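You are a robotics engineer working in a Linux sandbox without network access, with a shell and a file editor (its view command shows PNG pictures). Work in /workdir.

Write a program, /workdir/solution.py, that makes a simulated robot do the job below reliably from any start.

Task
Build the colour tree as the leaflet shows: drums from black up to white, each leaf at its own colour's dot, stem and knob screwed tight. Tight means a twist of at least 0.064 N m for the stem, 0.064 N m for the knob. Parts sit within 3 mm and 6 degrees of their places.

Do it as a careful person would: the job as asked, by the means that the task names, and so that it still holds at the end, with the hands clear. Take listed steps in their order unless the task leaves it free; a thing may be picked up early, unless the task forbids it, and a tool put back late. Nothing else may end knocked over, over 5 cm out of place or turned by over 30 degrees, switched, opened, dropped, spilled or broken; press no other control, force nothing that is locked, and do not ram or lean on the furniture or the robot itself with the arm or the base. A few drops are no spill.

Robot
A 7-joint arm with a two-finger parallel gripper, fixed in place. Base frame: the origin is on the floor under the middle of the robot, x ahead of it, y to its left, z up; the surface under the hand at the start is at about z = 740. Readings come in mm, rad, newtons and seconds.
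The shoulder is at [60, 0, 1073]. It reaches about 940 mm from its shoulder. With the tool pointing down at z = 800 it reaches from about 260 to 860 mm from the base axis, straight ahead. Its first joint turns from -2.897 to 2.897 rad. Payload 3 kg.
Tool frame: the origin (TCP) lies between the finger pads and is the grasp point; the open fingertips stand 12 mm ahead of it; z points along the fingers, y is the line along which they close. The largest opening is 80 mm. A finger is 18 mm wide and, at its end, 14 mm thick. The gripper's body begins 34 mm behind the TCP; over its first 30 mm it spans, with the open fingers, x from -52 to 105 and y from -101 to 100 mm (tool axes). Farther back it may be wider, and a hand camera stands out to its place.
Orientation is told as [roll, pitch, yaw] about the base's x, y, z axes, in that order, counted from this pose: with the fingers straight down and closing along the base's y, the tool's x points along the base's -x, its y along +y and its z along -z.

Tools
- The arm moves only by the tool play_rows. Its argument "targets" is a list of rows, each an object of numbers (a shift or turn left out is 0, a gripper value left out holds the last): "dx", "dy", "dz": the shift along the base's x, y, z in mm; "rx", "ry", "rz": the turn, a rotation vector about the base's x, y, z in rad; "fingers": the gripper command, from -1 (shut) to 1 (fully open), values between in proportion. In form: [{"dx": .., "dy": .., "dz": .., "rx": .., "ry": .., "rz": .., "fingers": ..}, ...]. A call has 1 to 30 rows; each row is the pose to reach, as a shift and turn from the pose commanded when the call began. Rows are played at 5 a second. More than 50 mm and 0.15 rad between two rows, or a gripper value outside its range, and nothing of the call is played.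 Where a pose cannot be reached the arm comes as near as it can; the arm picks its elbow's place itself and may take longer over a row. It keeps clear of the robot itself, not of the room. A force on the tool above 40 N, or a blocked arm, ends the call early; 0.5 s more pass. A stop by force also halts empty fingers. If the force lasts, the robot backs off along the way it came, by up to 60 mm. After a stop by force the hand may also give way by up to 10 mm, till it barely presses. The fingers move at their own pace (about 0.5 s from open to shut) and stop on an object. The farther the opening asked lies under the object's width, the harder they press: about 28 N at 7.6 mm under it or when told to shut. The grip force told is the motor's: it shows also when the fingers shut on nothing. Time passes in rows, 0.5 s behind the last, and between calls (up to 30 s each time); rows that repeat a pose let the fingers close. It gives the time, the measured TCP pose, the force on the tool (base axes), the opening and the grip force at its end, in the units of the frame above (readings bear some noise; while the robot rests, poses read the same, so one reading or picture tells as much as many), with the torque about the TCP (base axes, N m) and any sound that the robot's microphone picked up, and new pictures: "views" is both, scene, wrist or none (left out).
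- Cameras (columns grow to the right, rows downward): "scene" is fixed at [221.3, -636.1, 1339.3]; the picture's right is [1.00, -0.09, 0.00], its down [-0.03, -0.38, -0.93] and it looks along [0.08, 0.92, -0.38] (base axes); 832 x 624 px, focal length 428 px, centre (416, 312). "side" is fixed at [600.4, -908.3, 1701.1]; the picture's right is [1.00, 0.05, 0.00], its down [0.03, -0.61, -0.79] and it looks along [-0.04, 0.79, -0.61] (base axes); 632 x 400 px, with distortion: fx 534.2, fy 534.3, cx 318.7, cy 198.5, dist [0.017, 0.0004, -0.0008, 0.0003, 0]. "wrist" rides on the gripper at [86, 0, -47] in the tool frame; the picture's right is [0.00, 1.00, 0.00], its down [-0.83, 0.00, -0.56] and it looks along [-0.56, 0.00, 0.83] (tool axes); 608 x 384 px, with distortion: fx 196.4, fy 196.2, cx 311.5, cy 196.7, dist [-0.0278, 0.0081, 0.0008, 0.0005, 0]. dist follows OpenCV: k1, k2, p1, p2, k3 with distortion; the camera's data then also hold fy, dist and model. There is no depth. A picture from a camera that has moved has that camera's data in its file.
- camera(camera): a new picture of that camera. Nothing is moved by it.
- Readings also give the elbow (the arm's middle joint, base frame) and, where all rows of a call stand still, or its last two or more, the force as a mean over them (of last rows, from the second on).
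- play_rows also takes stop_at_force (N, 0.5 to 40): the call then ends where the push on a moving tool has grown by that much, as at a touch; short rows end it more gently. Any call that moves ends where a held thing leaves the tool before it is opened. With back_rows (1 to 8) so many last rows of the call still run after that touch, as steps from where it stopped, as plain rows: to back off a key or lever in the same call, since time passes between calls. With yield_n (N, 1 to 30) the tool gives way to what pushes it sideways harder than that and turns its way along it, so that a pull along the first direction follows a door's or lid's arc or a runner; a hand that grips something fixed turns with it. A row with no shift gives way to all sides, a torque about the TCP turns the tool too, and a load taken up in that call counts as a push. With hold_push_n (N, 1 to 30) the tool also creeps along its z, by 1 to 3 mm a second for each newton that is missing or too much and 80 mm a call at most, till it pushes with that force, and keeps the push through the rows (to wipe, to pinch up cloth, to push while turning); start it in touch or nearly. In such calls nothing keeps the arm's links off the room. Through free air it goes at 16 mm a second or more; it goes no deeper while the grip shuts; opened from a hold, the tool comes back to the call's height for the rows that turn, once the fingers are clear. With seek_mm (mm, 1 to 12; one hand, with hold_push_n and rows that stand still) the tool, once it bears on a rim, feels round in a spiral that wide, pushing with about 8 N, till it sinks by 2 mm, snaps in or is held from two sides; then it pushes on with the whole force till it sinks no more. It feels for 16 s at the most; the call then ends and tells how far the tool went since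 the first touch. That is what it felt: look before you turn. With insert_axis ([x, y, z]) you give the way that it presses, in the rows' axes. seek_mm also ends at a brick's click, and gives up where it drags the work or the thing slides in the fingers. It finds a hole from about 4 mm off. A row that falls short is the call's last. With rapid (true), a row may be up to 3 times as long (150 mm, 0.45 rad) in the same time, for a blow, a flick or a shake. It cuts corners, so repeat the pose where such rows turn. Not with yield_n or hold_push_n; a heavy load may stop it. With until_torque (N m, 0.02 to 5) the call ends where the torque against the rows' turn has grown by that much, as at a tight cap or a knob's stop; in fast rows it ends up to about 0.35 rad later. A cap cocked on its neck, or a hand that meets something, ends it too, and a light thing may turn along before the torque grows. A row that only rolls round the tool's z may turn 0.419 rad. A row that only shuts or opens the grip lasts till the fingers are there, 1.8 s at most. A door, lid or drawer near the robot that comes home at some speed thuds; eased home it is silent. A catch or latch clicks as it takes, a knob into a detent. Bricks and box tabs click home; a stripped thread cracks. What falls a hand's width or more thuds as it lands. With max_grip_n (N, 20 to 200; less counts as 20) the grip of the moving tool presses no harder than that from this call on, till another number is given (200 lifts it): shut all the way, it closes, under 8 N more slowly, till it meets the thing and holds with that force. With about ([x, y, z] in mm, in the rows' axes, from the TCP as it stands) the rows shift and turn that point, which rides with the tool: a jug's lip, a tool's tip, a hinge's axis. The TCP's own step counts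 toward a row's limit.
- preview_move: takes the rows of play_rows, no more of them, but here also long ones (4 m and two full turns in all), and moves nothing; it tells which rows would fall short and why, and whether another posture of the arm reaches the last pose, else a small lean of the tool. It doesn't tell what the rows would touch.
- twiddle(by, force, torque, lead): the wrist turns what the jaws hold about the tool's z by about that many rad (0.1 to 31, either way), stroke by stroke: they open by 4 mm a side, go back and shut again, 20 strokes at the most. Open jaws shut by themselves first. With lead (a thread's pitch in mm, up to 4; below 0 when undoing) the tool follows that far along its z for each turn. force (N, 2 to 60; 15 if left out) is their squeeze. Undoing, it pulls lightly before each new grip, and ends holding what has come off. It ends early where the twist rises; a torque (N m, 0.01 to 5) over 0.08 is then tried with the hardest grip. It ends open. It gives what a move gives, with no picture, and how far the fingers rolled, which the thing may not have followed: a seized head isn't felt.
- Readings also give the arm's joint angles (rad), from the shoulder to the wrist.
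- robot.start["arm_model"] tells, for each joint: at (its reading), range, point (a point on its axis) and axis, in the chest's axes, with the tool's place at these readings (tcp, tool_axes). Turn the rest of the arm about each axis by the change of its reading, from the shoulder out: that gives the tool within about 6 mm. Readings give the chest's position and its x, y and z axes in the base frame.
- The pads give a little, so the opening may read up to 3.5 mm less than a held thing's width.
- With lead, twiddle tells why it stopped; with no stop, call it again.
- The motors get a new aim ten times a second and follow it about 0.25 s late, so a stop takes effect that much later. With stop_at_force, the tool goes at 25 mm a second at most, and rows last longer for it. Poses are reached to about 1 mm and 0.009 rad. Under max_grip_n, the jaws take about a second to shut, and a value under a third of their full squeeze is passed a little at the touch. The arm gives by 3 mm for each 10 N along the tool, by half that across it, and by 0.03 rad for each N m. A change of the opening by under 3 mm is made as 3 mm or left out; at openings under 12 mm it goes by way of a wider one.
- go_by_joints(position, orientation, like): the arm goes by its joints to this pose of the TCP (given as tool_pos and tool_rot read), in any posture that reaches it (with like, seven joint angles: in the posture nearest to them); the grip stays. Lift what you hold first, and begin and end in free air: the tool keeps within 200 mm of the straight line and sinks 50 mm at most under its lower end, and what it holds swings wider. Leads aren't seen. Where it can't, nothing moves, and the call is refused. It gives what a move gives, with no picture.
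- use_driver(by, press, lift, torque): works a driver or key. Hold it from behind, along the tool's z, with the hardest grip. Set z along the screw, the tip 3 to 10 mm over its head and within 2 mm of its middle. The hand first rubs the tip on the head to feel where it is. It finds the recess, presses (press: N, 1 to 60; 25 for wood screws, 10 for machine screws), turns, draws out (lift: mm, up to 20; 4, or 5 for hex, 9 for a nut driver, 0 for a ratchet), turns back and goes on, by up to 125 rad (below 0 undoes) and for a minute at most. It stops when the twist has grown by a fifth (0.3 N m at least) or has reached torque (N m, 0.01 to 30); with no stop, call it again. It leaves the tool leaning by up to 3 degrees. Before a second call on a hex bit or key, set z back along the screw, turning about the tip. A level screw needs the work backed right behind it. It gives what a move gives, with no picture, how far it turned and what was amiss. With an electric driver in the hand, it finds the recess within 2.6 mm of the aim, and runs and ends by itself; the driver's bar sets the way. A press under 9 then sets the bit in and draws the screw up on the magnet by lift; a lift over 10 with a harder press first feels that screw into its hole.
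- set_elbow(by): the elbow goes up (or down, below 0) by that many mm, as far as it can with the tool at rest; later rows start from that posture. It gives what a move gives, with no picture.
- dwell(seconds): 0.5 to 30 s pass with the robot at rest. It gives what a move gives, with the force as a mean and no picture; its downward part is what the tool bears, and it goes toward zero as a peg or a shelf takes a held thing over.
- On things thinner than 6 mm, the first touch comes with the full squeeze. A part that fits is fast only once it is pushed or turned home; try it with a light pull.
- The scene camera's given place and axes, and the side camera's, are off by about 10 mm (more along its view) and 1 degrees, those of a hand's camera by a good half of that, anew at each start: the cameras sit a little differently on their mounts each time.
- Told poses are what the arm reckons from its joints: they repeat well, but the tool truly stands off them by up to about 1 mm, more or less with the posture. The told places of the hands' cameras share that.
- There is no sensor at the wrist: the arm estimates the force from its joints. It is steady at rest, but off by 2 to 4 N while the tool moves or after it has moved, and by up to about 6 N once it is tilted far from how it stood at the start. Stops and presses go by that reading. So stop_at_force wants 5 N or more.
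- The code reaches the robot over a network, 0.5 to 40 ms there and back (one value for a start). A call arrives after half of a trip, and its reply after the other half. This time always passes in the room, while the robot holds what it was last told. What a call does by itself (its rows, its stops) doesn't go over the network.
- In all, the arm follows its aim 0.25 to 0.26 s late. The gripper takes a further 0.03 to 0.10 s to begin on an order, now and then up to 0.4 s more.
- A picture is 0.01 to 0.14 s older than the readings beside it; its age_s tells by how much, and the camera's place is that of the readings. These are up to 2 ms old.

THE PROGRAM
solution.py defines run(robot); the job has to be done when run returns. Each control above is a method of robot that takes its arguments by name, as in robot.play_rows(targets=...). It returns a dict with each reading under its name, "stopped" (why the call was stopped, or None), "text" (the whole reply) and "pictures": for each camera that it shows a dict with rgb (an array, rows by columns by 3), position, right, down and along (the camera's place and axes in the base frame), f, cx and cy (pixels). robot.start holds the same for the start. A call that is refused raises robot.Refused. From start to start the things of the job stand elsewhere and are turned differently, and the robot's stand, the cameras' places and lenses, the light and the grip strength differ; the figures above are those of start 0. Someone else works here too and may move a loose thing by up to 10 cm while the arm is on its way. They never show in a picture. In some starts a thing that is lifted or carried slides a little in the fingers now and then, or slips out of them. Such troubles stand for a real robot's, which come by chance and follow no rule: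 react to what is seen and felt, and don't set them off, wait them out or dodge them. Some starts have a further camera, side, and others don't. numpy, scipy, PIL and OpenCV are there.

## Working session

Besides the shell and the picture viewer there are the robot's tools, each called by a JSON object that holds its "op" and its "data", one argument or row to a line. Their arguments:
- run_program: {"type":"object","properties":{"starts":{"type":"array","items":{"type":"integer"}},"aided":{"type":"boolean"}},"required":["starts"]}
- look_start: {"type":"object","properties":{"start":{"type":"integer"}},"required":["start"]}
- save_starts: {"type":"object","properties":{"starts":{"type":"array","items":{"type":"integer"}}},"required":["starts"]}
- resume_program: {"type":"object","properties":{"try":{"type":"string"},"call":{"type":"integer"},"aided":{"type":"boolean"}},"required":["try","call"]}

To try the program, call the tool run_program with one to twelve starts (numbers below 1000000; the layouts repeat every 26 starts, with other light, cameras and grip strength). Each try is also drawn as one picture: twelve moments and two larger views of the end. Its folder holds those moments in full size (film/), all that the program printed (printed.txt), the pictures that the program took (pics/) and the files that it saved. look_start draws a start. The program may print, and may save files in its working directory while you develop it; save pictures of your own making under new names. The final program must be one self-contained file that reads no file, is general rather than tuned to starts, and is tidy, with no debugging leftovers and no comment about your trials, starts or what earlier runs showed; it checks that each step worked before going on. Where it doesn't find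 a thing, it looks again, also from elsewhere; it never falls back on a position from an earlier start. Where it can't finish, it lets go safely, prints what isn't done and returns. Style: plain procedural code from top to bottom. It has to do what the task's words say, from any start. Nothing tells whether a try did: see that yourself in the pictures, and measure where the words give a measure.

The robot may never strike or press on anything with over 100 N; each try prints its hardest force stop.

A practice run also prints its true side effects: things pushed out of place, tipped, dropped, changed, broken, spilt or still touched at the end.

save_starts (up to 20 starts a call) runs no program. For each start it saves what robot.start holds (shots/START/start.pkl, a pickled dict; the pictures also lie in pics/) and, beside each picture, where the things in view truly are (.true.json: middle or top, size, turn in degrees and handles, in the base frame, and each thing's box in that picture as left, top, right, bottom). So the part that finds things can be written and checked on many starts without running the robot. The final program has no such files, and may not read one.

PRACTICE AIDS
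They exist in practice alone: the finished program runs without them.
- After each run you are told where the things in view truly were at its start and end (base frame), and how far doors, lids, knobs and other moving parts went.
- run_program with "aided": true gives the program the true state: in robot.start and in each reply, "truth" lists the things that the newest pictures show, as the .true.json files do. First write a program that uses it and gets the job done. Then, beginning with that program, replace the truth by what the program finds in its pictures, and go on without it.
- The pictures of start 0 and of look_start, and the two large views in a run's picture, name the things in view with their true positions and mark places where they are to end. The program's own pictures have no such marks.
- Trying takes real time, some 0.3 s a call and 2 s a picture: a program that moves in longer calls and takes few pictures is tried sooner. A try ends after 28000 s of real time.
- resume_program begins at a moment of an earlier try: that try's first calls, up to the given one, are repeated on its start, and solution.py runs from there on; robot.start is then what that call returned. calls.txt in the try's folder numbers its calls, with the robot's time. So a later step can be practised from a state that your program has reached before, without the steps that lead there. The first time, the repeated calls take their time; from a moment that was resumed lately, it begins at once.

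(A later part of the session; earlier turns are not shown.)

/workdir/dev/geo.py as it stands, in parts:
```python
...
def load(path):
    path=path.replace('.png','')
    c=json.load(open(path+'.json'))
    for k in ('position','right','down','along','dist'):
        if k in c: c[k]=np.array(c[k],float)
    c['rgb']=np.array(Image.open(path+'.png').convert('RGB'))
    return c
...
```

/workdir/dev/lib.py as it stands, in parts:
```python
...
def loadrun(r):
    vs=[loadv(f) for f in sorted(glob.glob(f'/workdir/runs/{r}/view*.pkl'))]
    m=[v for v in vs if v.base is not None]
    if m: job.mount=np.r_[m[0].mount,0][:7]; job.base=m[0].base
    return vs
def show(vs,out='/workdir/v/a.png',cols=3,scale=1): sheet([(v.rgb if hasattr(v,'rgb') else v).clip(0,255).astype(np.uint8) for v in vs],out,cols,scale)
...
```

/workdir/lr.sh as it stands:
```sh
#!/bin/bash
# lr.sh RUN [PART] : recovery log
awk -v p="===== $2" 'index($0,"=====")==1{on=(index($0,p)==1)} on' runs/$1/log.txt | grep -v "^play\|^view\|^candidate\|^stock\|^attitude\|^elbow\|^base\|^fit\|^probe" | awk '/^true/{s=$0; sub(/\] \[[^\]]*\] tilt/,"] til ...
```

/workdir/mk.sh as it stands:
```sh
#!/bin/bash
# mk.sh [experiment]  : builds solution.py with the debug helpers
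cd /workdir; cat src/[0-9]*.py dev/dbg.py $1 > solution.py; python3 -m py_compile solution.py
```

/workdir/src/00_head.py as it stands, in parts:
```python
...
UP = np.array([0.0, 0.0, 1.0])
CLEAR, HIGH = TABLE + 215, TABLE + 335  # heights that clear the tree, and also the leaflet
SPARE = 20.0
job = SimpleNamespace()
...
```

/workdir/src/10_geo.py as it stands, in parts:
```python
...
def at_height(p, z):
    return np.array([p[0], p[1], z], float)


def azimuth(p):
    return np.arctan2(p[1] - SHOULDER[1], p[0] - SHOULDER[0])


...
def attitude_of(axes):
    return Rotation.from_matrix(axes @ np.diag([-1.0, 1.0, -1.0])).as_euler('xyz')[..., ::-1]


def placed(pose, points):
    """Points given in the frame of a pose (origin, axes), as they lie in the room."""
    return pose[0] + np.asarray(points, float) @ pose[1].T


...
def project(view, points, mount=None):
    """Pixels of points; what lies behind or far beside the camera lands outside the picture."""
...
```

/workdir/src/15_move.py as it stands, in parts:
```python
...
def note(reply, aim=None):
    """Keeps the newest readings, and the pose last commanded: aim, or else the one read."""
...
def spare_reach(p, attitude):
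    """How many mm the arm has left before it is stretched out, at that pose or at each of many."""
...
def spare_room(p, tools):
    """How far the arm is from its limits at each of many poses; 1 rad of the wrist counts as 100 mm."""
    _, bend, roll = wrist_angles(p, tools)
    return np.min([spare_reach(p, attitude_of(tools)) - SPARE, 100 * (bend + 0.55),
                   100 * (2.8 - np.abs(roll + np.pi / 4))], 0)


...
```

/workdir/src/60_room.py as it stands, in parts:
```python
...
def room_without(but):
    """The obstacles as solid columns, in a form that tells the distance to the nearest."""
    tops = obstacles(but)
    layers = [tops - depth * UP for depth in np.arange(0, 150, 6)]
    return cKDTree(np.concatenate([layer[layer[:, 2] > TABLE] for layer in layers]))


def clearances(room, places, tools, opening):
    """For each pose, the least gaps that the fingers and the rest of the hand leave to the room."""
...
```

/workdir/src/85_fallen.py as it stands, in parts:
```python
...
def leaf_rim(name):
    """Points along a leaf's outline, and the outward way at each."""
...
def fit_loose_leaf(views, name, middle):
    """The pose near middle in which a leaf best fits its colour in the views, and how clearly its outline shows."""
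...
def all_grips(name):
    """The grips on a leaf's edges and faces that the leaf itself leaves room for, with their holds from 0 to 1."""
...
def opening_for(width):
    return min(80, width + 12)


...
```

{"op": "run_program", "data": {
  "starts": [2,4,5,7,9,11],
  "aided": true
}}

```text
start 2: the program ran to its end; ended at 1547 s after 738 calls; force stops 0; side effects: none; picture: runs/034_start2/film.png
truly, at the start (base frame, mm): red colour leaf middle [716.0, 222.0, 813.0], turned -150.0 degrees; orange colour leaf middle [262.0, 461.0, 813.0], turned -133.0 degrees; yellow colour leaf middle [754.0, 156.0, 813.0], turned -150.0 degrees; lime colour leaf middle [346.0, 383.0, 813.0], turned -133.0 degrees; green colour leaf middle [234.0, 487.0, 813.0], turned -133.0 degrees; teal colour leaf middle [742.0, 193.0, 813.0], turned -150.0 degrees; light blue colour leaf middle [318.0, 409.0, 813.0], turned -133.0 degrees; dark blue colour leaf middle [773.0, 123.0, 813.0], turned -150.0 degrees; purple colour leaf middle [697.0, 254.0, 813.0], turned -150.0 degrees; pink colour leaf middle [290.0, 435.0, 813.0], turned -133.0 degrees; black drum middle [511.0, 37.0, 752.0], turned -38.0 degrees; dark grey drum middle [321.0, 177.0, 752.0], turned 140.0 degrees; mid grey drum middle [117.0, 377.0, 752.0], turned -70.0 degrees; pale grey drum middle [631.0, 122.0, 752.0], turned -35.0 degrees; white drum middle [236.0, 348.0, 752.0], turned -178.0 degrees; crown disc middle [798.0, -126.0, 747.0], turned 60.0 degrees
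truly, at the end (base frame, mm): red colour leaf middle [441.0, 230.0, 817.0], turned -135.0 degrees; orange colour leaf middle [477.0, 211.0, 817.0], turned -99.0 degrees; yellow colour leaf middle [519.0, 220.0, 817.0], turned -63.0 degrees; lime colour leaf middle [547.0, 249.0, 817.0], turned -27.0 degrees; green colour leaf middle [552.0, 286.0, 817.0], turned 9.0 degrees; teal colour leaf middle [528.0, 316.0, 817.0], turned 45.0 degrees; light blue colour leaf middle [495.0, 340.0, 817.0], turned 81.0 degrees; dark blue colour leaf middle [459.0, 333.0, 817.0], turned 117.0 degrees; purple colour leaf middle [429.0, 303.0, 817.0], turned 153.0 degrees; pink colour leaf middle [424.0, 265.0, 817.0], turned -171.0 degrees; black drum middle [488.0, 276.0, 776.0], turned -9.0 degrees; dark grey drum middle [488.0, 275.0, 800.0], turned 140.0 degrees; mid grey drum middle [488.0, 275.0, 824.0], turned -109.0 degrees; pale grey drum middle [487.0, 276.0, 848.0], turned -16.0 degrees; white drum middle [488.0, 275.0, 872.0], turned 174.0 degrees; crown disc middle [798.0, -126.0, 747.0], turned 60.0 degrees
light blue ok
teal ok
green ok
dark blue ok
lime ok
purple ok
yellow ok
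pink ok
red ok
orange ok

start 4: the program ran to its end; ended at 2037 s after 902 calls; force stops 0; side effects: none; picture: runs/034_start4/film.png
truly, at the start (base frame, mm): red colour leaf middle [703.0, 142.0, 813.0], turned -118.0 degrees; orange colour leaf middle [355.0, 472.0, 813.0], turned -141.0 degrees; yellow colour leaf middle [770.0, 107.0, 813.0], turned -117.0 degrees; lime colour leaf middle [427.0, 384.0, 813.0], turned -141.0 degrees; green colour leaf middle [331.0, 502.0, 813.0], turned -141.0 degrees; teal colour leaf middle [741.0, 132.0, 813.0], turned -118.0 degrees; light blue colour leaf middle [403.0, 413.0, 813.0], turned -141.0 degrees; dark blue colour leaf middle [804.0, 89.0, 813.0], turned -118.0 degrees; purple colour leaf middle [669.0, 159.0, 813.0], turned -118.0 degrees; pink colour leaf middle [379.0, 443.0, 813.0], turned -141.0 degrees; black drum middle [550.0, -26.0, 752.0], turned -173.0 degrees; dark grey drum middle [290.0, 326.0, 752.0], turned -131.0 degrees; mid grey drum middle [225.0, 350.0, 752.0], turned -33.0 degrees; pale grey drum middle [474.0, 28.0, 752.0], turned -138.0 degrees; white drum middle [317.0, 178.0, 752.0], turned 76.0 degrees; crown disc middle [681.0, -156.0, 747.0], turned -158.0 degrees
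truly, at the end (base frame, mm): red colour leaf middle [473.0, 196.0, 817.0], turned -136.0 degrees; orange colour leaf middle [509.0, 175.0, 817.0], turned -100.0 degrees; yellow colour leaf middle [550.0, 181.0, 817.0], turned -64.0 degrees; lime colour leaf middle [581.0, 211.0, 817.0], turned -28.0 degrees; green colour leaf middle [586.0, 248.0, 817.0], turned 8.0 degrees; teal colour leaf middle [561.0, 281.0, 817.0], turned 44.0 degrees; light blue colour leaf middle [531.0, 303.0, 817.0], turned 80.0 degrees; dark blue colour leaf middle [496.0, 298.0, 817.0], turned 116.0 degrees; purple colour leaf middle [465.0, 270.0, 817.0], turned 152.0 degrees; pink colour leaf middle [458.0, 230.0, 817.0], turned -172.0 degrees; black drum middle [522.0, 239.0, 776.0], turned -142.0 degrees; dark grey drum middle [522.0, 239.0, 800.0], turned -122.0 degrees; mid grey drum middle [523.0, 239.0, 824.0], turned -71.0 degrees; pale grey drum middle [522.0, 239.0, 848.0], turned -115.0 degrees; white drum middle [522.0, 239.0, 872.0], turned 69.0 degrees; crown disc middle [681.0, -156.0, 747.0], turned -158.0 degrees
light blue ok
teal ok
green ok
dark blue ok
lime ok
purple ok
yellow ok
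pink ok
red ok
orange ok

start 5: the program ran to its end; ended at 1120 s after 490 calls; force stops 0; side effects: tree leaf5 on the floor; picture: runs/034_start5/film.png
truly, at the start (base frame, mm): red colour leaf middle [731.0, 231.0, 813.0], turned -162.0 degrees; orange colour leaf middle [407.0, 591.0, 813.0], turned -160.0 degrees; yellow colour leaf middle [754.0, 159.0, 813.0], turned -162.0 degrees; lime colour leaf middle [447.0, 484.0, 813.0], turned -160.0 degrees; green colour leaf middle [394.0, 626.0, 813.0], turned -160.0 degrees; teal colour leaf middle [750.0, 197.0, 813.0], turned -162.0 degrees; light blue colour leaf middle [434.0, 520.0, 813.0], turned -160.0 degrees; dark blue colour leaf middle [765.0, 122.0, 813.0], turned -162.0 degrees; purple colour leaf middle [719.0, 267.0, 813.0], turned -162.0 degrees; pink colour leaf middle [421.0, 555.0, 813.0], turned -160.0 degrees; black drum middle [626.0, 60.0, 752.0], turned 68.0 degrees; dark grey drum middle [394.0, 257.0, 752.0], turned -56.0 degrees; mid grey drum middle [185.0, 457.0, 752.0], turned -148.0 degrees; pale grey drum middle [489.0, 159.0, 752.0], turned -176.0 degrees; white drum middle [316.0, 384.0, 752.0], turned -127.0 degrees; crown disc middle [705.0, -39.0, 747.0], turned 4.0 degrees
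truly, at the end (base frame, mm): red colour leaf middle [731.0, 231.0, 813.0], turned -162.0 degrees; orange colour leaf middle [407.0, 591.0, 813.0], turned -160.0 degrees; yellow colour leaf middle [754.0, 159.0, 813.0], turned -162.0 degrees; lime colour leaf middle [447.0, 484.0, 813.0], turned -160.0 degrees; green colour leaf middle [394.0, 626.0, 813.0], turned -160.0 degrees; teal colour leaf middle [697.0, 515.0, 2.0], turned 147.0 degrees; light blue colour leaf middle [253.0, 735.0, 742.0], turned 31.0 degrees; dark blue colour leaf middle [765.0, 122.0, 813.0], turned -162.0 degrees; purple colour leaf middle [719.0, 267.0, 813.0], turned -162.0 degrees; pink colour leaf middle [421.0, 555.0, 813.0], turned -160.0 degrees; black drum middle [559.0, 346.0, 776.0], turned 90.0 degrees; dark grey drum middle [558.0, 346.0, 800.0], turned -57.0 degrees; mid grey drum middle [559.0, 346.0, 824.0], turned 171.0 degrees; pale grey drum middle [558.0, 347.0, 848.0], turned -161.0 degrees; white drum middle [558.0, 346.0, 872.0], turned -148.0 degrees; crown disc middle [705.0, -39.0, 747.0], turned 4.0 degrees
light blue ok
teal FAILED the teal leaf was not found

start 7: the program ran to its end; ended at 1420 s after 605 calls; force stops 0; side effects: tree leaf7 on the floor; picture: runs/034_start7/film.png
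truly, at the start (base frame, mm): red colour leaf middle [786.0, 225.0, 813.0], turned -138.0 degrees; orange colour leaf middle [438.0, 682.0, 813.0], turned -148.0 degrees; yellow colour leaf middle [836.0, 168.0, 813.0], turned -138.0 degrees; lime colour leaf middle [498.0, 585.0, 813.0], turned -148.0 degrees; green colour leaf middle [418.0, 714.0, 813.0], turned -148.0 degrees; teal colour leaf middle [817.0, 202.0, 813.0], turned -138.0 degrees; light blue colour leaf middle [478.0, 618.0, 813.0], turned -148.0 degrees; dark blue colour leaf middle [862.0, 140.0, 813.0], turned -138.0 degrees; purple colour leaf middle [761.0, 254.0, 813.0], turned -138.0 degrees; pink colour leaf middle [458.0, 650.0, 813.0], turned -148.0 degrees; black drum middle [644.0, 101.0, 752.0], turned 104.0 degrees; dark grey drum middle [407.0, 312.0, 752.0], turned -163.0 degrees; mid grey drum middle [214.0, 617.0, 752.0], turned -115.0 degrees; pale grey drum middle [689.0, 195.0, 752.0], turned 3.0 degrees; white drum middle [388.0, 515.0, 752.0], turned -13.0 degrees; crown disc middle [760.0, 70.0, 747.0], turned -162.0 degrees
truly, at the end (base frame, mm): red colour leaf middle [774.0, 234.0, 813.0], turned -153.0 degrees; orange colour leaf middle [428.0, 668.0, 813.0], turned -138.0 degrees; yellow colour leaf middle [807.0, 166.0, 813.0], turned -153.0 degrees; lime colour leaf middle [503.0, 582.0, 813.0], turned -138.0 degrees; green colour leaf middle [658.0, 392.0, 817.0], turned 9.0 degrees; teal colour leaf middle [635.0, 420.0, 817.0], turned 45.0 degrees; light blue colour leaf middle [604.0, 446.0, 817.0], turned 81.0 degrees; dark blue colour leaf middle [811.0, 214.0, 42.0], turned -44.0 degrees; purple colour leaf middle [754.0, 266.0, 813.0], turned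 -153.0 degrees; pink colour leaf middle [453.0, 639.0, 813.0], turned -138.0 degrees; black drum middle [593.0, 381.0, 776.0], turned 123.0 degrees; dark grey drum middle [593.0, 381.0, 800.0], turned -169.0 degrees; mid grey drum middle [594.0, 382.0, 824.0], turned -158.0 degrees; pale grey drum middle [593.0, 381.0, 848.0], turned 66.0 degrees; white drum middle [594.0, 381.0, 872.0], turned -31.0 degrees; crown disc middle [760.0, 70.0, 747.0], turned -162.0 degrees
light blue ok
teal ok
green ok
dark blue FAILED the dark blue leaf was not found

start 9: the program ran to its end; ended at 2037 s after 917 calls; force stops 0; side effects: none; picture: runs/034_start9/film.png
truly, at the start (base frame, mm): red colour leaf middle [796.0, 224.0, 813.0], turned -114.0 degrees; orange colour leaf middle [474.0, 605.0, 813.0], turned -106.0 degrees; yellow colour leaf middle [866.0, 193.0, 813.0], turned -114.0 degrees; lime colour leaf middle [583.0, 573.0, 813.0], turned -106.0 degrees; green colour leaf middle [437.0, 616.0, 813.0], turned -106.0 degrees; teal colour leaf middle [834.0, 216.0, 813.0], turned -114.0 degrees; light blue colour leaf middle [547.0, 584.0, 813.0], turned -106.0 degrees; dark blue colour leaf middle [900.0, 177.0, 813.0], turned -114.0 degrees; purple colour leaf middle [762.0, 240.0, 813.0], turned -114.0 degrees; pink colour leaf middle [510.0, 594.0, 813.0], turned -106.0 degrees; black drum middle [638.0, 112.0, 752.0], turned -136.0 degrees; dark grey drum middle [463.0, 455.0, 752.0], turned -98.0 degrees; mid grey drum middle [349.0, 442.0, 752.0], turned -98.0 degrees; pale grey drum middle [535.0, 141.0, 752.0], turned -173.0 degrees; white drum middle [426.0, 331.0, 752.0], turned -80.0 degrees; crown disc middle [726.0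, 13.0, 747.0], turned -20.0 degrees
truly, at the end (base frame, mm): red colour leaf middle [708.0, 185.0, 813.0], turned -103.0 degrees; orange colour leaf middle [474.0, 605.0, 813.0], turned -107.0 degrees; yellow colour leaf middle [804.0, 296.0, 782.0], turned 25.0 degrees; lime colour leaf middle [687.0, 317.0, 817.0], turned -27.0 degrees; green colour leaf middle [694.0, 354.0, 817.0], turned 9.0 degrees; teal colour leaf middle [671.0, 384.0, 817.0], turned 45.0 degrees; light blue colour leaf middle [641.0, 410.0, 817.0], turned 81.0 degrees; dark blue colour leaf middle [600.0, 404.0, 817.0], turned 117.0 degrees; purple colour leaf middle [572.0, 377.0, 817.0], turned 153.0 degrees; pink colour leaf middle [510.0, 595.0, 813.0], turned -107.0 degrees; black drum middle [630.0, 346.0, 776.0], turned -117.0 degrees; dark grey drum middle [630.0, 346.0, 800.0], turned -118.0 degrees; mid grey drum middle [630.0, 346.0, 824.0], turned -127.0 degrees; pale grey drum middle [630.0, 347.0, 848.0], turned -171.0 degrees; white drum middle [629.0, 346.0, 872.0], turned -93.0 degrees; crown disc middle [726.0, 13.0, 747.0], turned -20.0 degrees
light blue ok
teal ok
green ok
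dark blue ok
lime ok
purple ok
yellow FAILED the yellow leaf lies where the hand cannot get at it

start 11: the program ran to its end; ended at 1706 s after 709 calls; force stops 1, the hardest at 40 N; side effects: tree leaf4 on the floor; picture: runs/034_start11/film.png
truly, at the start (base frame, mm): red colour leaf middle [749.0, 168.0, 813.0], turned -147.0 degrees; orange colour leaf middle [382.0, 585.0, 813.0], turned -140.0 degrees; yellow colour leaf middle [790.0, 104.0, 813.0], turned -147.0 degrees; lime colour leaf middle [456.0, 498.0, 813.0], turned -140.0 degrees; green colour leaf middle [358.0, 613.0, 813.0], turned -140.0 degrees; teal colour leaf middle [777.0, 141.0, 813.0], turned -147.0 degrees; light blue colour leaf middle [432.0, 527.0, 813.0], turned -140.0 degrees; dark blue colour leaf middle [811.0, 72.0, 813.0], turned -147.0 degrees; purple colour leaf middle [728.0, 200.0, 813.0], turned -147.0 degrees; pink colour leaf middle [407.0, 556.0, 813.0], turned -140.0 degrees; black drum middle [588.0, -44.0, 752.0], turned 8.0 degrees; dark grey drum middle [364.0, 201.0, 752.0], turned -2.0 degrees; mid grey drum middle [143.0, 477.0, 752.0], turned -32.0 degrees; pale grey drum middle [483.0, 148.0, 752.0], turned 129.0 degrees; white drum middle [273.0, 419.0, 752.0], turned 86.0 degrees; crown disc middle [569.0, 88.0, 747.0], turned 37.0 degrees
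truly, at the end (base frame, mm): red colour leaf middle [749.0, 168.0, 813.0], turned -147.0 degrees; orange colour leaf middle [383.0, 584.0, 813.0], turned -140.0 degrees; yellow colour leaf middle [790.0, 104.0, 813.0], turned -147.0 degrees; lime colour leaf middle [457.0, 496.0, 813.0], turned -140.0 degrees; green colour leaf middle [1290.0, 76.0, 2.0], turned -17.0 degrees; teal colour leaf middle [750.0, -112.0, 742.0], turned 163.0 degrees; light blue colour leaf middle [268.0, 380.0, 742.0], turned 94.0 degrees; dark blue colour leaf middle [811.0, 72.0, 813.0], turned -147.0 degrees; purple colour leaf middle [728.0, 200.0, 813.0], turned -147.0 degrees; pink colour leaf middle [408.0, 555.0, 813.0], turned -140.0 degrees; black drum middle [519.0, 312.0, 776.0], turned 46.0 degrees; dark grey drum middle [520.0, 311.0, 800.0], turned -2.0 degrees; mid grey drum middle [520.0, 311.0, 824.0], turned -77.0 degrees; pale grey drum middle [519.0, 311.0, 848.0], turned 144.0 degrees; white drum middle [519.0, 311.0, 872.0], turned 57.0 degrees; crown disc middle [569.0, 88.0, 747.0], turned 37.0 degrees
light blue ok
teal ok
green FAILED the green leaf was not found
```

```bash
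cd /workdir && ./rs.py 034 | cut -c1-260 | grep -v "^034" ; ./lr.sh 034_start5 "light blue" | grep -v "^leaf" | tail -12
```

```text
   light blue: DROP |z832 t16 e2/-0 q0.5 g17 BLOCKED34 |z813 t1 e1/0 q0.2 seat14
   green: DROP |z758 t104 e2/0 q0.7 g18 67/68 lay-22 F1.2/0.34 SIDE short lay7 short |z2 t90 e1022/17 q0.0 |z2 t90 e1156/-89 q0.1 g15 4/4 lay7 F1279.0/0.12 g16 16/51 |z2 t90 e1306/13 q0.1 |z2 t90 e1003/-7 q0.0 |z2 t90 e1127/-88 q0.1 g16 4/4 lay6 F944.0/0.02 |z
   light blue: DROP seat14
   green: DROP |z757 t103 e1/1 q0.7 g15 50/51 lay-3 F0.4/0.36 SIDE seat14
   lime: DROP |z822 t35 e1/-2 q0.5 g18 50/51 lay-4 F1.0/0.38 SIDE seat14
   yellow: DROP |z742 t90 e0/1 q0.7 F0.2/0.34 g16 50/51 lay0 F0.1/0.42 SIDE seat14
   red: DROP |z782 t90 e5/-1 q0.5 g18 4/4 lay5 F1.2/0.26 g16 67/68 lay-5 F0.2/0.36 SIDE seat14
   light blue: DROP |z829 t18 e1/-1 q0.3 g15 3/4 lay7 F11.0/0.17 g17 BLOCKED4 |z742 t90 e1/1 q1.1 F0.6/0.35 g16 50/51 lay-21 F1.4/0.43 SIDE seat14
   green: DROP |z757 t103 e1/2 q0.7 g18 67/68 lay-4 F0.8/0.40 SIDE seat14
   lime: DROP |z770 t90 e2/1 q0.7 g17 50/51 lay-18 F0.2/0.38 SIDE seat14
   yellow: DROP |z742 t90 e3/-0 q0.6 F0.9/0.29 g9 short BLOCKED20 |z742 t90 e2/4 q0.7 g7 0/68 |z742 t90 e2/3 q0.7 F1.6/0.28 g8 33/34 lay9 F0.5/0.42 SIDE seat14
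   red: DROP |z782 t90 e4/1 q0.5 g18 4/4 lay5 F0.8/0.26 g16 67/68 lay-27 F0.9/0.37 SIDE seat14
   teal: DROP |z832 t16 e2/-0 q0.4 g16 3/4 lay6 F12.6/0.21 g17 67/68 lay8 F0.2/0.37 g17 67/68 lay8 F0.6/0.43 SIDE short lay6 short |z2 t90 e837/-87 q0.2 g14 3/4 lay6 F886.6/0.19 g17 BLOCKED5 |z2 t90 e911/0 q0.1 |z2 t90 e764/0 q0.1
   white drum: LOST
   teal: DROP |z829 t18 e1/-1 q0.5 g15 8/4 |z829 t18 e0/-0 q0.5 g10 8/4 |z829 t18 e1/-1 q0.5 g12 50/51 lay-4 F0.7/0.42 SIDE seat14
   dark blue: DROP |z42 t90 e806/86 q0.1 |z42 t90 e798/-65 q0.1
   light blue: DROP seat14
   green: DROP |z786 t93 e2/0 q0.2 g15 4/4 lay7 F0.6/0.21 g16 50/51 lay-18 F0.2/0.32 SIDE seat14
   lime: DROP |z770 t90 e1/-0 q0.7 g13 67/68 lay-2 F0.8/0.30 SIDE short lay7 short |z742 t90 e2/-1 q0.7 F0.8/0.23 g11 16/17 lay-31 F1.0/0.29 SIDE seat14
   purple: lay7 |z742 t90 e1/1 q0.7 F1.1/0.27 g17 67/68 lay-18 F0.6/0.33 SIDE seat14
   yellow: DROP |z782 t90 e7/-0 q0.4 none
===== light blue 381.9
true light blue [434.0, 520.0, 813.0] tilt 0 yaw -160.0 [746.0, 879.0]
true light blue [563.0, 425.0, 1006.0] tilt 0 yaw 81.0 [939.0, 1072.0]
slid light blue 0.333
seat light blue 13.997 [-0.4, -1.6, 5.7] [ 0.002 -0.004]
```

```bash
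cd /workdir && awk '/^side/{on=1;c=0} on{print; if(++c>9) exit}' runs/034_start5/log.txt | cut -c1-200; grep -h "^lay.*True" runs/034_*/log.txt | awk '{print $2,$4,$5,$6,$7,$8,$9,$10,$11}' | sed 's/\[ /[/g' | sort -n | awk 'NR%3==1' | cut -c1-70;  grep -h "^side" runs/034_*/log.txt | sed 's/.*\] [0-9.]* //' | awk 'NR%3==0'
```

```text
side [-0.089  0.027  0.6  ] 3.4 [-0.557, 0.862, 0.103, 2.32, 1.864, 1.504, 1.511]
play [530.3  -3.  762.9] [-3.922  0.002 -1.569] err [0.211 0.127 0.4  ] F [0.7, -1.8, -3.0] 3.4  t 700.4 q3 0.11
play [544.1  11.4 912.7] [-3.915  0.    -1.567] err [-0.157  0.411  0.7  ] F [-0.3, -1.3, -2.8] 3.4  t 702.3 q3 0.195
elbow [-0.56   0.309  0.195  2.585  1.946  1.419  1.782] [544.2  11.2 912.4] [-3.915  0.    -1.569] 703.2
play [ 543.7   11.1 1056.5] [-3.914  0.    -1.568] err [-0.5   -0.1   -0.337] F [-0.2, -2.1, -2.7] 3.4  t 706.5 q3 1.765
play [ 544.8   15.5 1056.4] [-3.843  0.002 -1.555] err [ -25.116 -169.7     -0.25 ] F [-1.2, -1.9, -2.2] 3.4  t 707.4 q3 1.77
short ['joint angles: [-2.014, 0.754, 1.77, 2.621, 1.576, 0.681, 2.065]', 'out of reach, approached as far as the arm can: row 2 (row 2: joint 7 at its end (1 is at the shoulder); short by 9.0 mm and 
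play [ 544.8   15.5 1056.4] [-3.845  0.002 -1.555] err [-14.211 -95.087  -0.107] F [-1.2, -1.9, -2.2] 3.4  t 708.2 q3 1.772
short ['joint angles: [-2.014, 0.754, 1.772, 2.621, 1.576, 0.681, 2.065]', 'out of reach, approached as far as the arm can: row 1 (row 1: joint 7 at its end (1 is at the shoulder); short by 3.0 mm and
play [ 544.9   15.4 1056.3] [-3.836  0.002 -1.555] err [ -7.005 -47.643  -0.154] F [-1.1, -1.9, -2.1] 3.4  t 709.2 q3 1.768
-31.308 [803.658 -65.918 754.4 ] [-2.344 -0.26 0.002] 
-21.243 [561.646 -77.869 752.4 ] [-2.364 -0.003 0.004] 
-17.781 [594.684 100.416 752.4 ] [-2.356 0.002 0.002] 
-4.318 [504.278 -53.969 754.965] [0.777 -0.526 -0.002] 
-2.329 [640.498 118.188 754.953] [-2.353 0.523 -0.002]  
7.659 [559.754 31.263 752.4 ] [0.782 0. 0.002] 
[-0.771, 0.86, 0.045, 2.311, 1.625, 1.538, 1.538]
[-0.78, 0.883, 0.049, 2.218, 1.606, 1.532, -1.529]
[-0.775, 0.881, 0.051, 2.224, 1.618, 1.531, -1.539]
[-0.504, 1.107, 0.061, 1.618, 1.834, 1.4, -1.183]
[-0.513, 1.101, 0.065, 1.63, 1.803, 1.408, -1.182]
```

```bash
cd /workdir && grep -h -i "refus" runs/034_*/calls.txt | cut -c1-330 | head -4; ./lr.sh 034_start9 yellow | tail -5; grep -n "^loose yellow" -B8 runs/034_start9/log.txt | grep view | tail -1
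```

```text
true yellow [804.0, 296.0, 782.0] tilt 90 yaw 25.0 [740.0, 825.0]
leaf red [0. 0. 0. 0. 0. 0.003 0.213]
leaf yellow [787.644 208.614 -1.727] [-2.246 0.27 -6.23 ] 0.255 yellow
loose yellow [804.366 296.878 789.095] tilt 89.577 yaw -59.489 0.376
grip -inf None
1432-view 174
```

```bash
cd /workdir/dev && python3 - <<'E'
from lib import *
vs=loadrun('034_start9'); vars(job).update(pickle.load(open('/workdir/runs/034_start9/state_yellow.pkl','rb')))
v5=vs[169:174]; name='yellow'
pose,c=fit_loose_leaf(v5,name,np.array([804,296,790.])); print(pose,c)
job.views=vs[150:169][-10:]; 
room=room_without([name])
grips=[g for g in all_grips(name) if (pose[1]@g[1])[2,2]<-0.6]; print(len(grips))
res=[]
for g in grips:
    p=placed(pose,[g[0]]); T=(pose[1]@g[1])[None]; f,b=clearances(room,p,T,opening_for(g[2]))
    res.append((f[0],b[0],spare_room(p,T)[0],spare_reach(p,attitude_of(T))[0]-SPARE,g[2],T[0,2,2]))
res=np.array(res); print(res[np.argsort(-res[:,:3].min(1))[:5]].round(1)); print(res[np.argsort(-res[:,:2].min(1))[:3]].round(1))
ims=[]
for v in v5[1:4]:
    im=(255*(v.rgb/255)**.7).astype(np.uint8).copy()
    for u in project(v,placed(pose,leaf_rim(name)[0])): cv2.circle(im,tuple(u.round().astype(int)),0,(255,255,255))
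    for u in project(v,job.leaflet[::5]): cv2.circle(im,tuple(u.round().astype(int)),0,(0,255,0))
    c=project(v,np.array([804,296,790.])).astype(int); x=np.clip(c[0]-80,0,448); y=np.clip(c[1]-80,0,224)
    ims.append(cv2.resize(im[y:y+160,x:x+160],None,fx=2,fy=2))
show(ims,cols=3)
E
```

```text
fit [0.376 0.26 ] [1.246 0.059]
(array([797.506, 230.488, 813.797]), array([[ 0.005,  0.995,  0.104],
       [-0.01 , -0.104,  0.995],
       [ 1.   , -0.006,  0.009]])) 0.37596613
86
[[27.7  0.6  3.   3.   4.  -1. ]
 [40.   0.5  2.9  4.5  4.  -1. ]
 [40.   0.5  4.5  4.5  4.  -1. ]
 [33.1  0.5  3.8  3.8  4.  -1. ]
 [46.9 -2.8 -4.9 -4.9  4.  -0.9]]
[[ 45.1  14.2 -95.5 -95.5   4.   -0.9]
 [ 45.1  14.2 -95.5 -95.5   4.   -0.9]
 [ 44.4  12.  -97.8 -97.8   4.   -0.9]]
```

View /workdir/v/a.png

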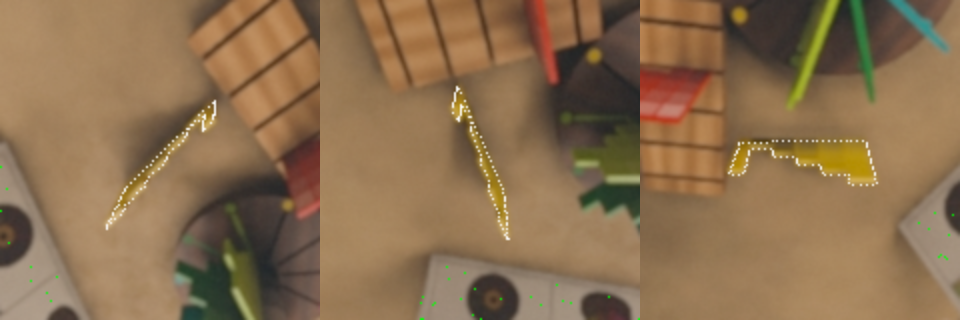

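```bash
cd /workdir && grep -n "70[0-3]\.[0-9]" runs/034_start5/calls.txt | cut -c1-200 | head -5; cat > dev/x36.py <<'E'
def run(robot):
    job.robot=robot; note(robot.start); print(job.tcp,job.attitude,job.reply['joint angles'])
    p=at_height(job.tcp+60*job.tool[:,2],HIGH)
    for pos,like in ((p,[0,0.3,0,2.5,0,1.0,0]),(p-60*UP,[0,0.3,0,2.5,0,1.0,0]),(p,None)):
        try:
            kw=dict(like=like) if like else {}
            note(robot.go_by_joints(position=pos.tolist(),orientation=[0,0,float(azimuth(p))],**kw)); print('ok',job.reply['joint angles']); break
        except robot.Refused as e: print(e)
E
./mk.sh dev/x36.py
```

```text
305:305 700.4 s play_rows
306:306 702.3 s play_rows
307:307 703.2 s set_elbow
```

{"op": "resume_program", "data": {
  "try": "034_start5",
  "call": 306
}}

```text
start 5: the program ran to its end; ended at 702 s after 3 calls; force stops 0; side effects: tree leaf5 is still touched; picture: runs/035_start5/film.png
truly, at the start (base frame, mm): red colour leaf middle [731.0, 231.0, 813.0], turned -162.0 degrees; orange colour leaf middle [407.0, 591.0, 813.0], turned -160.0 degrees; yellow colour leaf middle [754.0, 159.0, 813.0], turned -162.0 degrees; lime colour leaf middle [447.0, 484.0, 813.0], turned -160.0 degrees; green colour leaf middle [394.0, 626.0, 813.0], turned -160.0 degrees; teal colour leaf middle [750.0, 197.0, 813.0], turned -162.0 degrees; light blue colour leaf middle [434.0, 520.0, 813.0], turned -160.0 degrees; dark blue colour leaf middle [765.0, 122.0, 813.0], turned -162.0 degrees; purple colour leaf middle [719.0, 267.0, 813.0], turned -162.0 degrees; pink colour leaf middle [421.0, 555.0, 813.0], turned -160.0 degrees; black drum middle [626.0, 60.0, 752.0], turned 68.0 degrees; dark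 grey drum middle [394.0, 257.0, 752.0], turned -56.0 degrees; mid grey drum middle [185.0, 457.0, 752.0], turned -148.0 degrees; pale grey drum middle [489.0, 159.0, 752.0], turned -176.0 degrees; white drum middle [316.0, 384.0, 752.0], turned -127.0 degrees; crown disc middle [705.0, -39.0, 747.0], turned 4.0 degrees
truly, at the end (base frame, mm): red colour leaf middle [731.0, 231.0, 813.0], turned -162.0 degrees; orange colour leaf middle [407.0, 591.0, 813.0], turned -160.0 degrees; yellow colour leaf middle [754.0, 159.0, 813.0], turned -162.0 degrees; lime colour leaf middle [447.0, 484.0, 813.0], turned -160.0 degrees; green colour leaf middle [394.0, 626.0, 813.0], turned -160.0 degrees; teal colour leaf middle [578.0, 50.0, 912.0], turned -44.0 degrees; light blue colour leaf middle [570.0, 410.0, 817.0], turned 81.0 degrees; dark blue colour leaf middle [765.0, 122.0, 813.0], turned -162.0 degrees; purple colour leaf middle [719.0, 267.0, 813.0], turned -162.0 degrees; pink colour leaf middle [421.0, 555.0, 813.0], turned -160.0 degrees; black drum middle [559.0, 346.0, 776.0], turned 90.0 degrees; dark grey drum middle [558.0, 346.0, 800.0], turned -57.0 degrees; mid grey drum middle [559.0, 346.0, 824.0], turned 171.0 degrees; pale grey drum middle [558.0, 347.0, 848.0], turned -161.0 degrees; white drum middle [558.0, 346.0, 872.0], turned -148.0 degrees; crown disc middle [705.0, -39.0, 747.0], turned 4.0 degrees
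[544.1  11.7 912.5] [-3.91418531  0.         -1.567     ] [-0.56, 0.307, 0.195, 2.587, 1.946, 1.417, 1.784]
it found no way there; nothing moved
it found no way there; nothing moved
it found no way there; nothing moved
```

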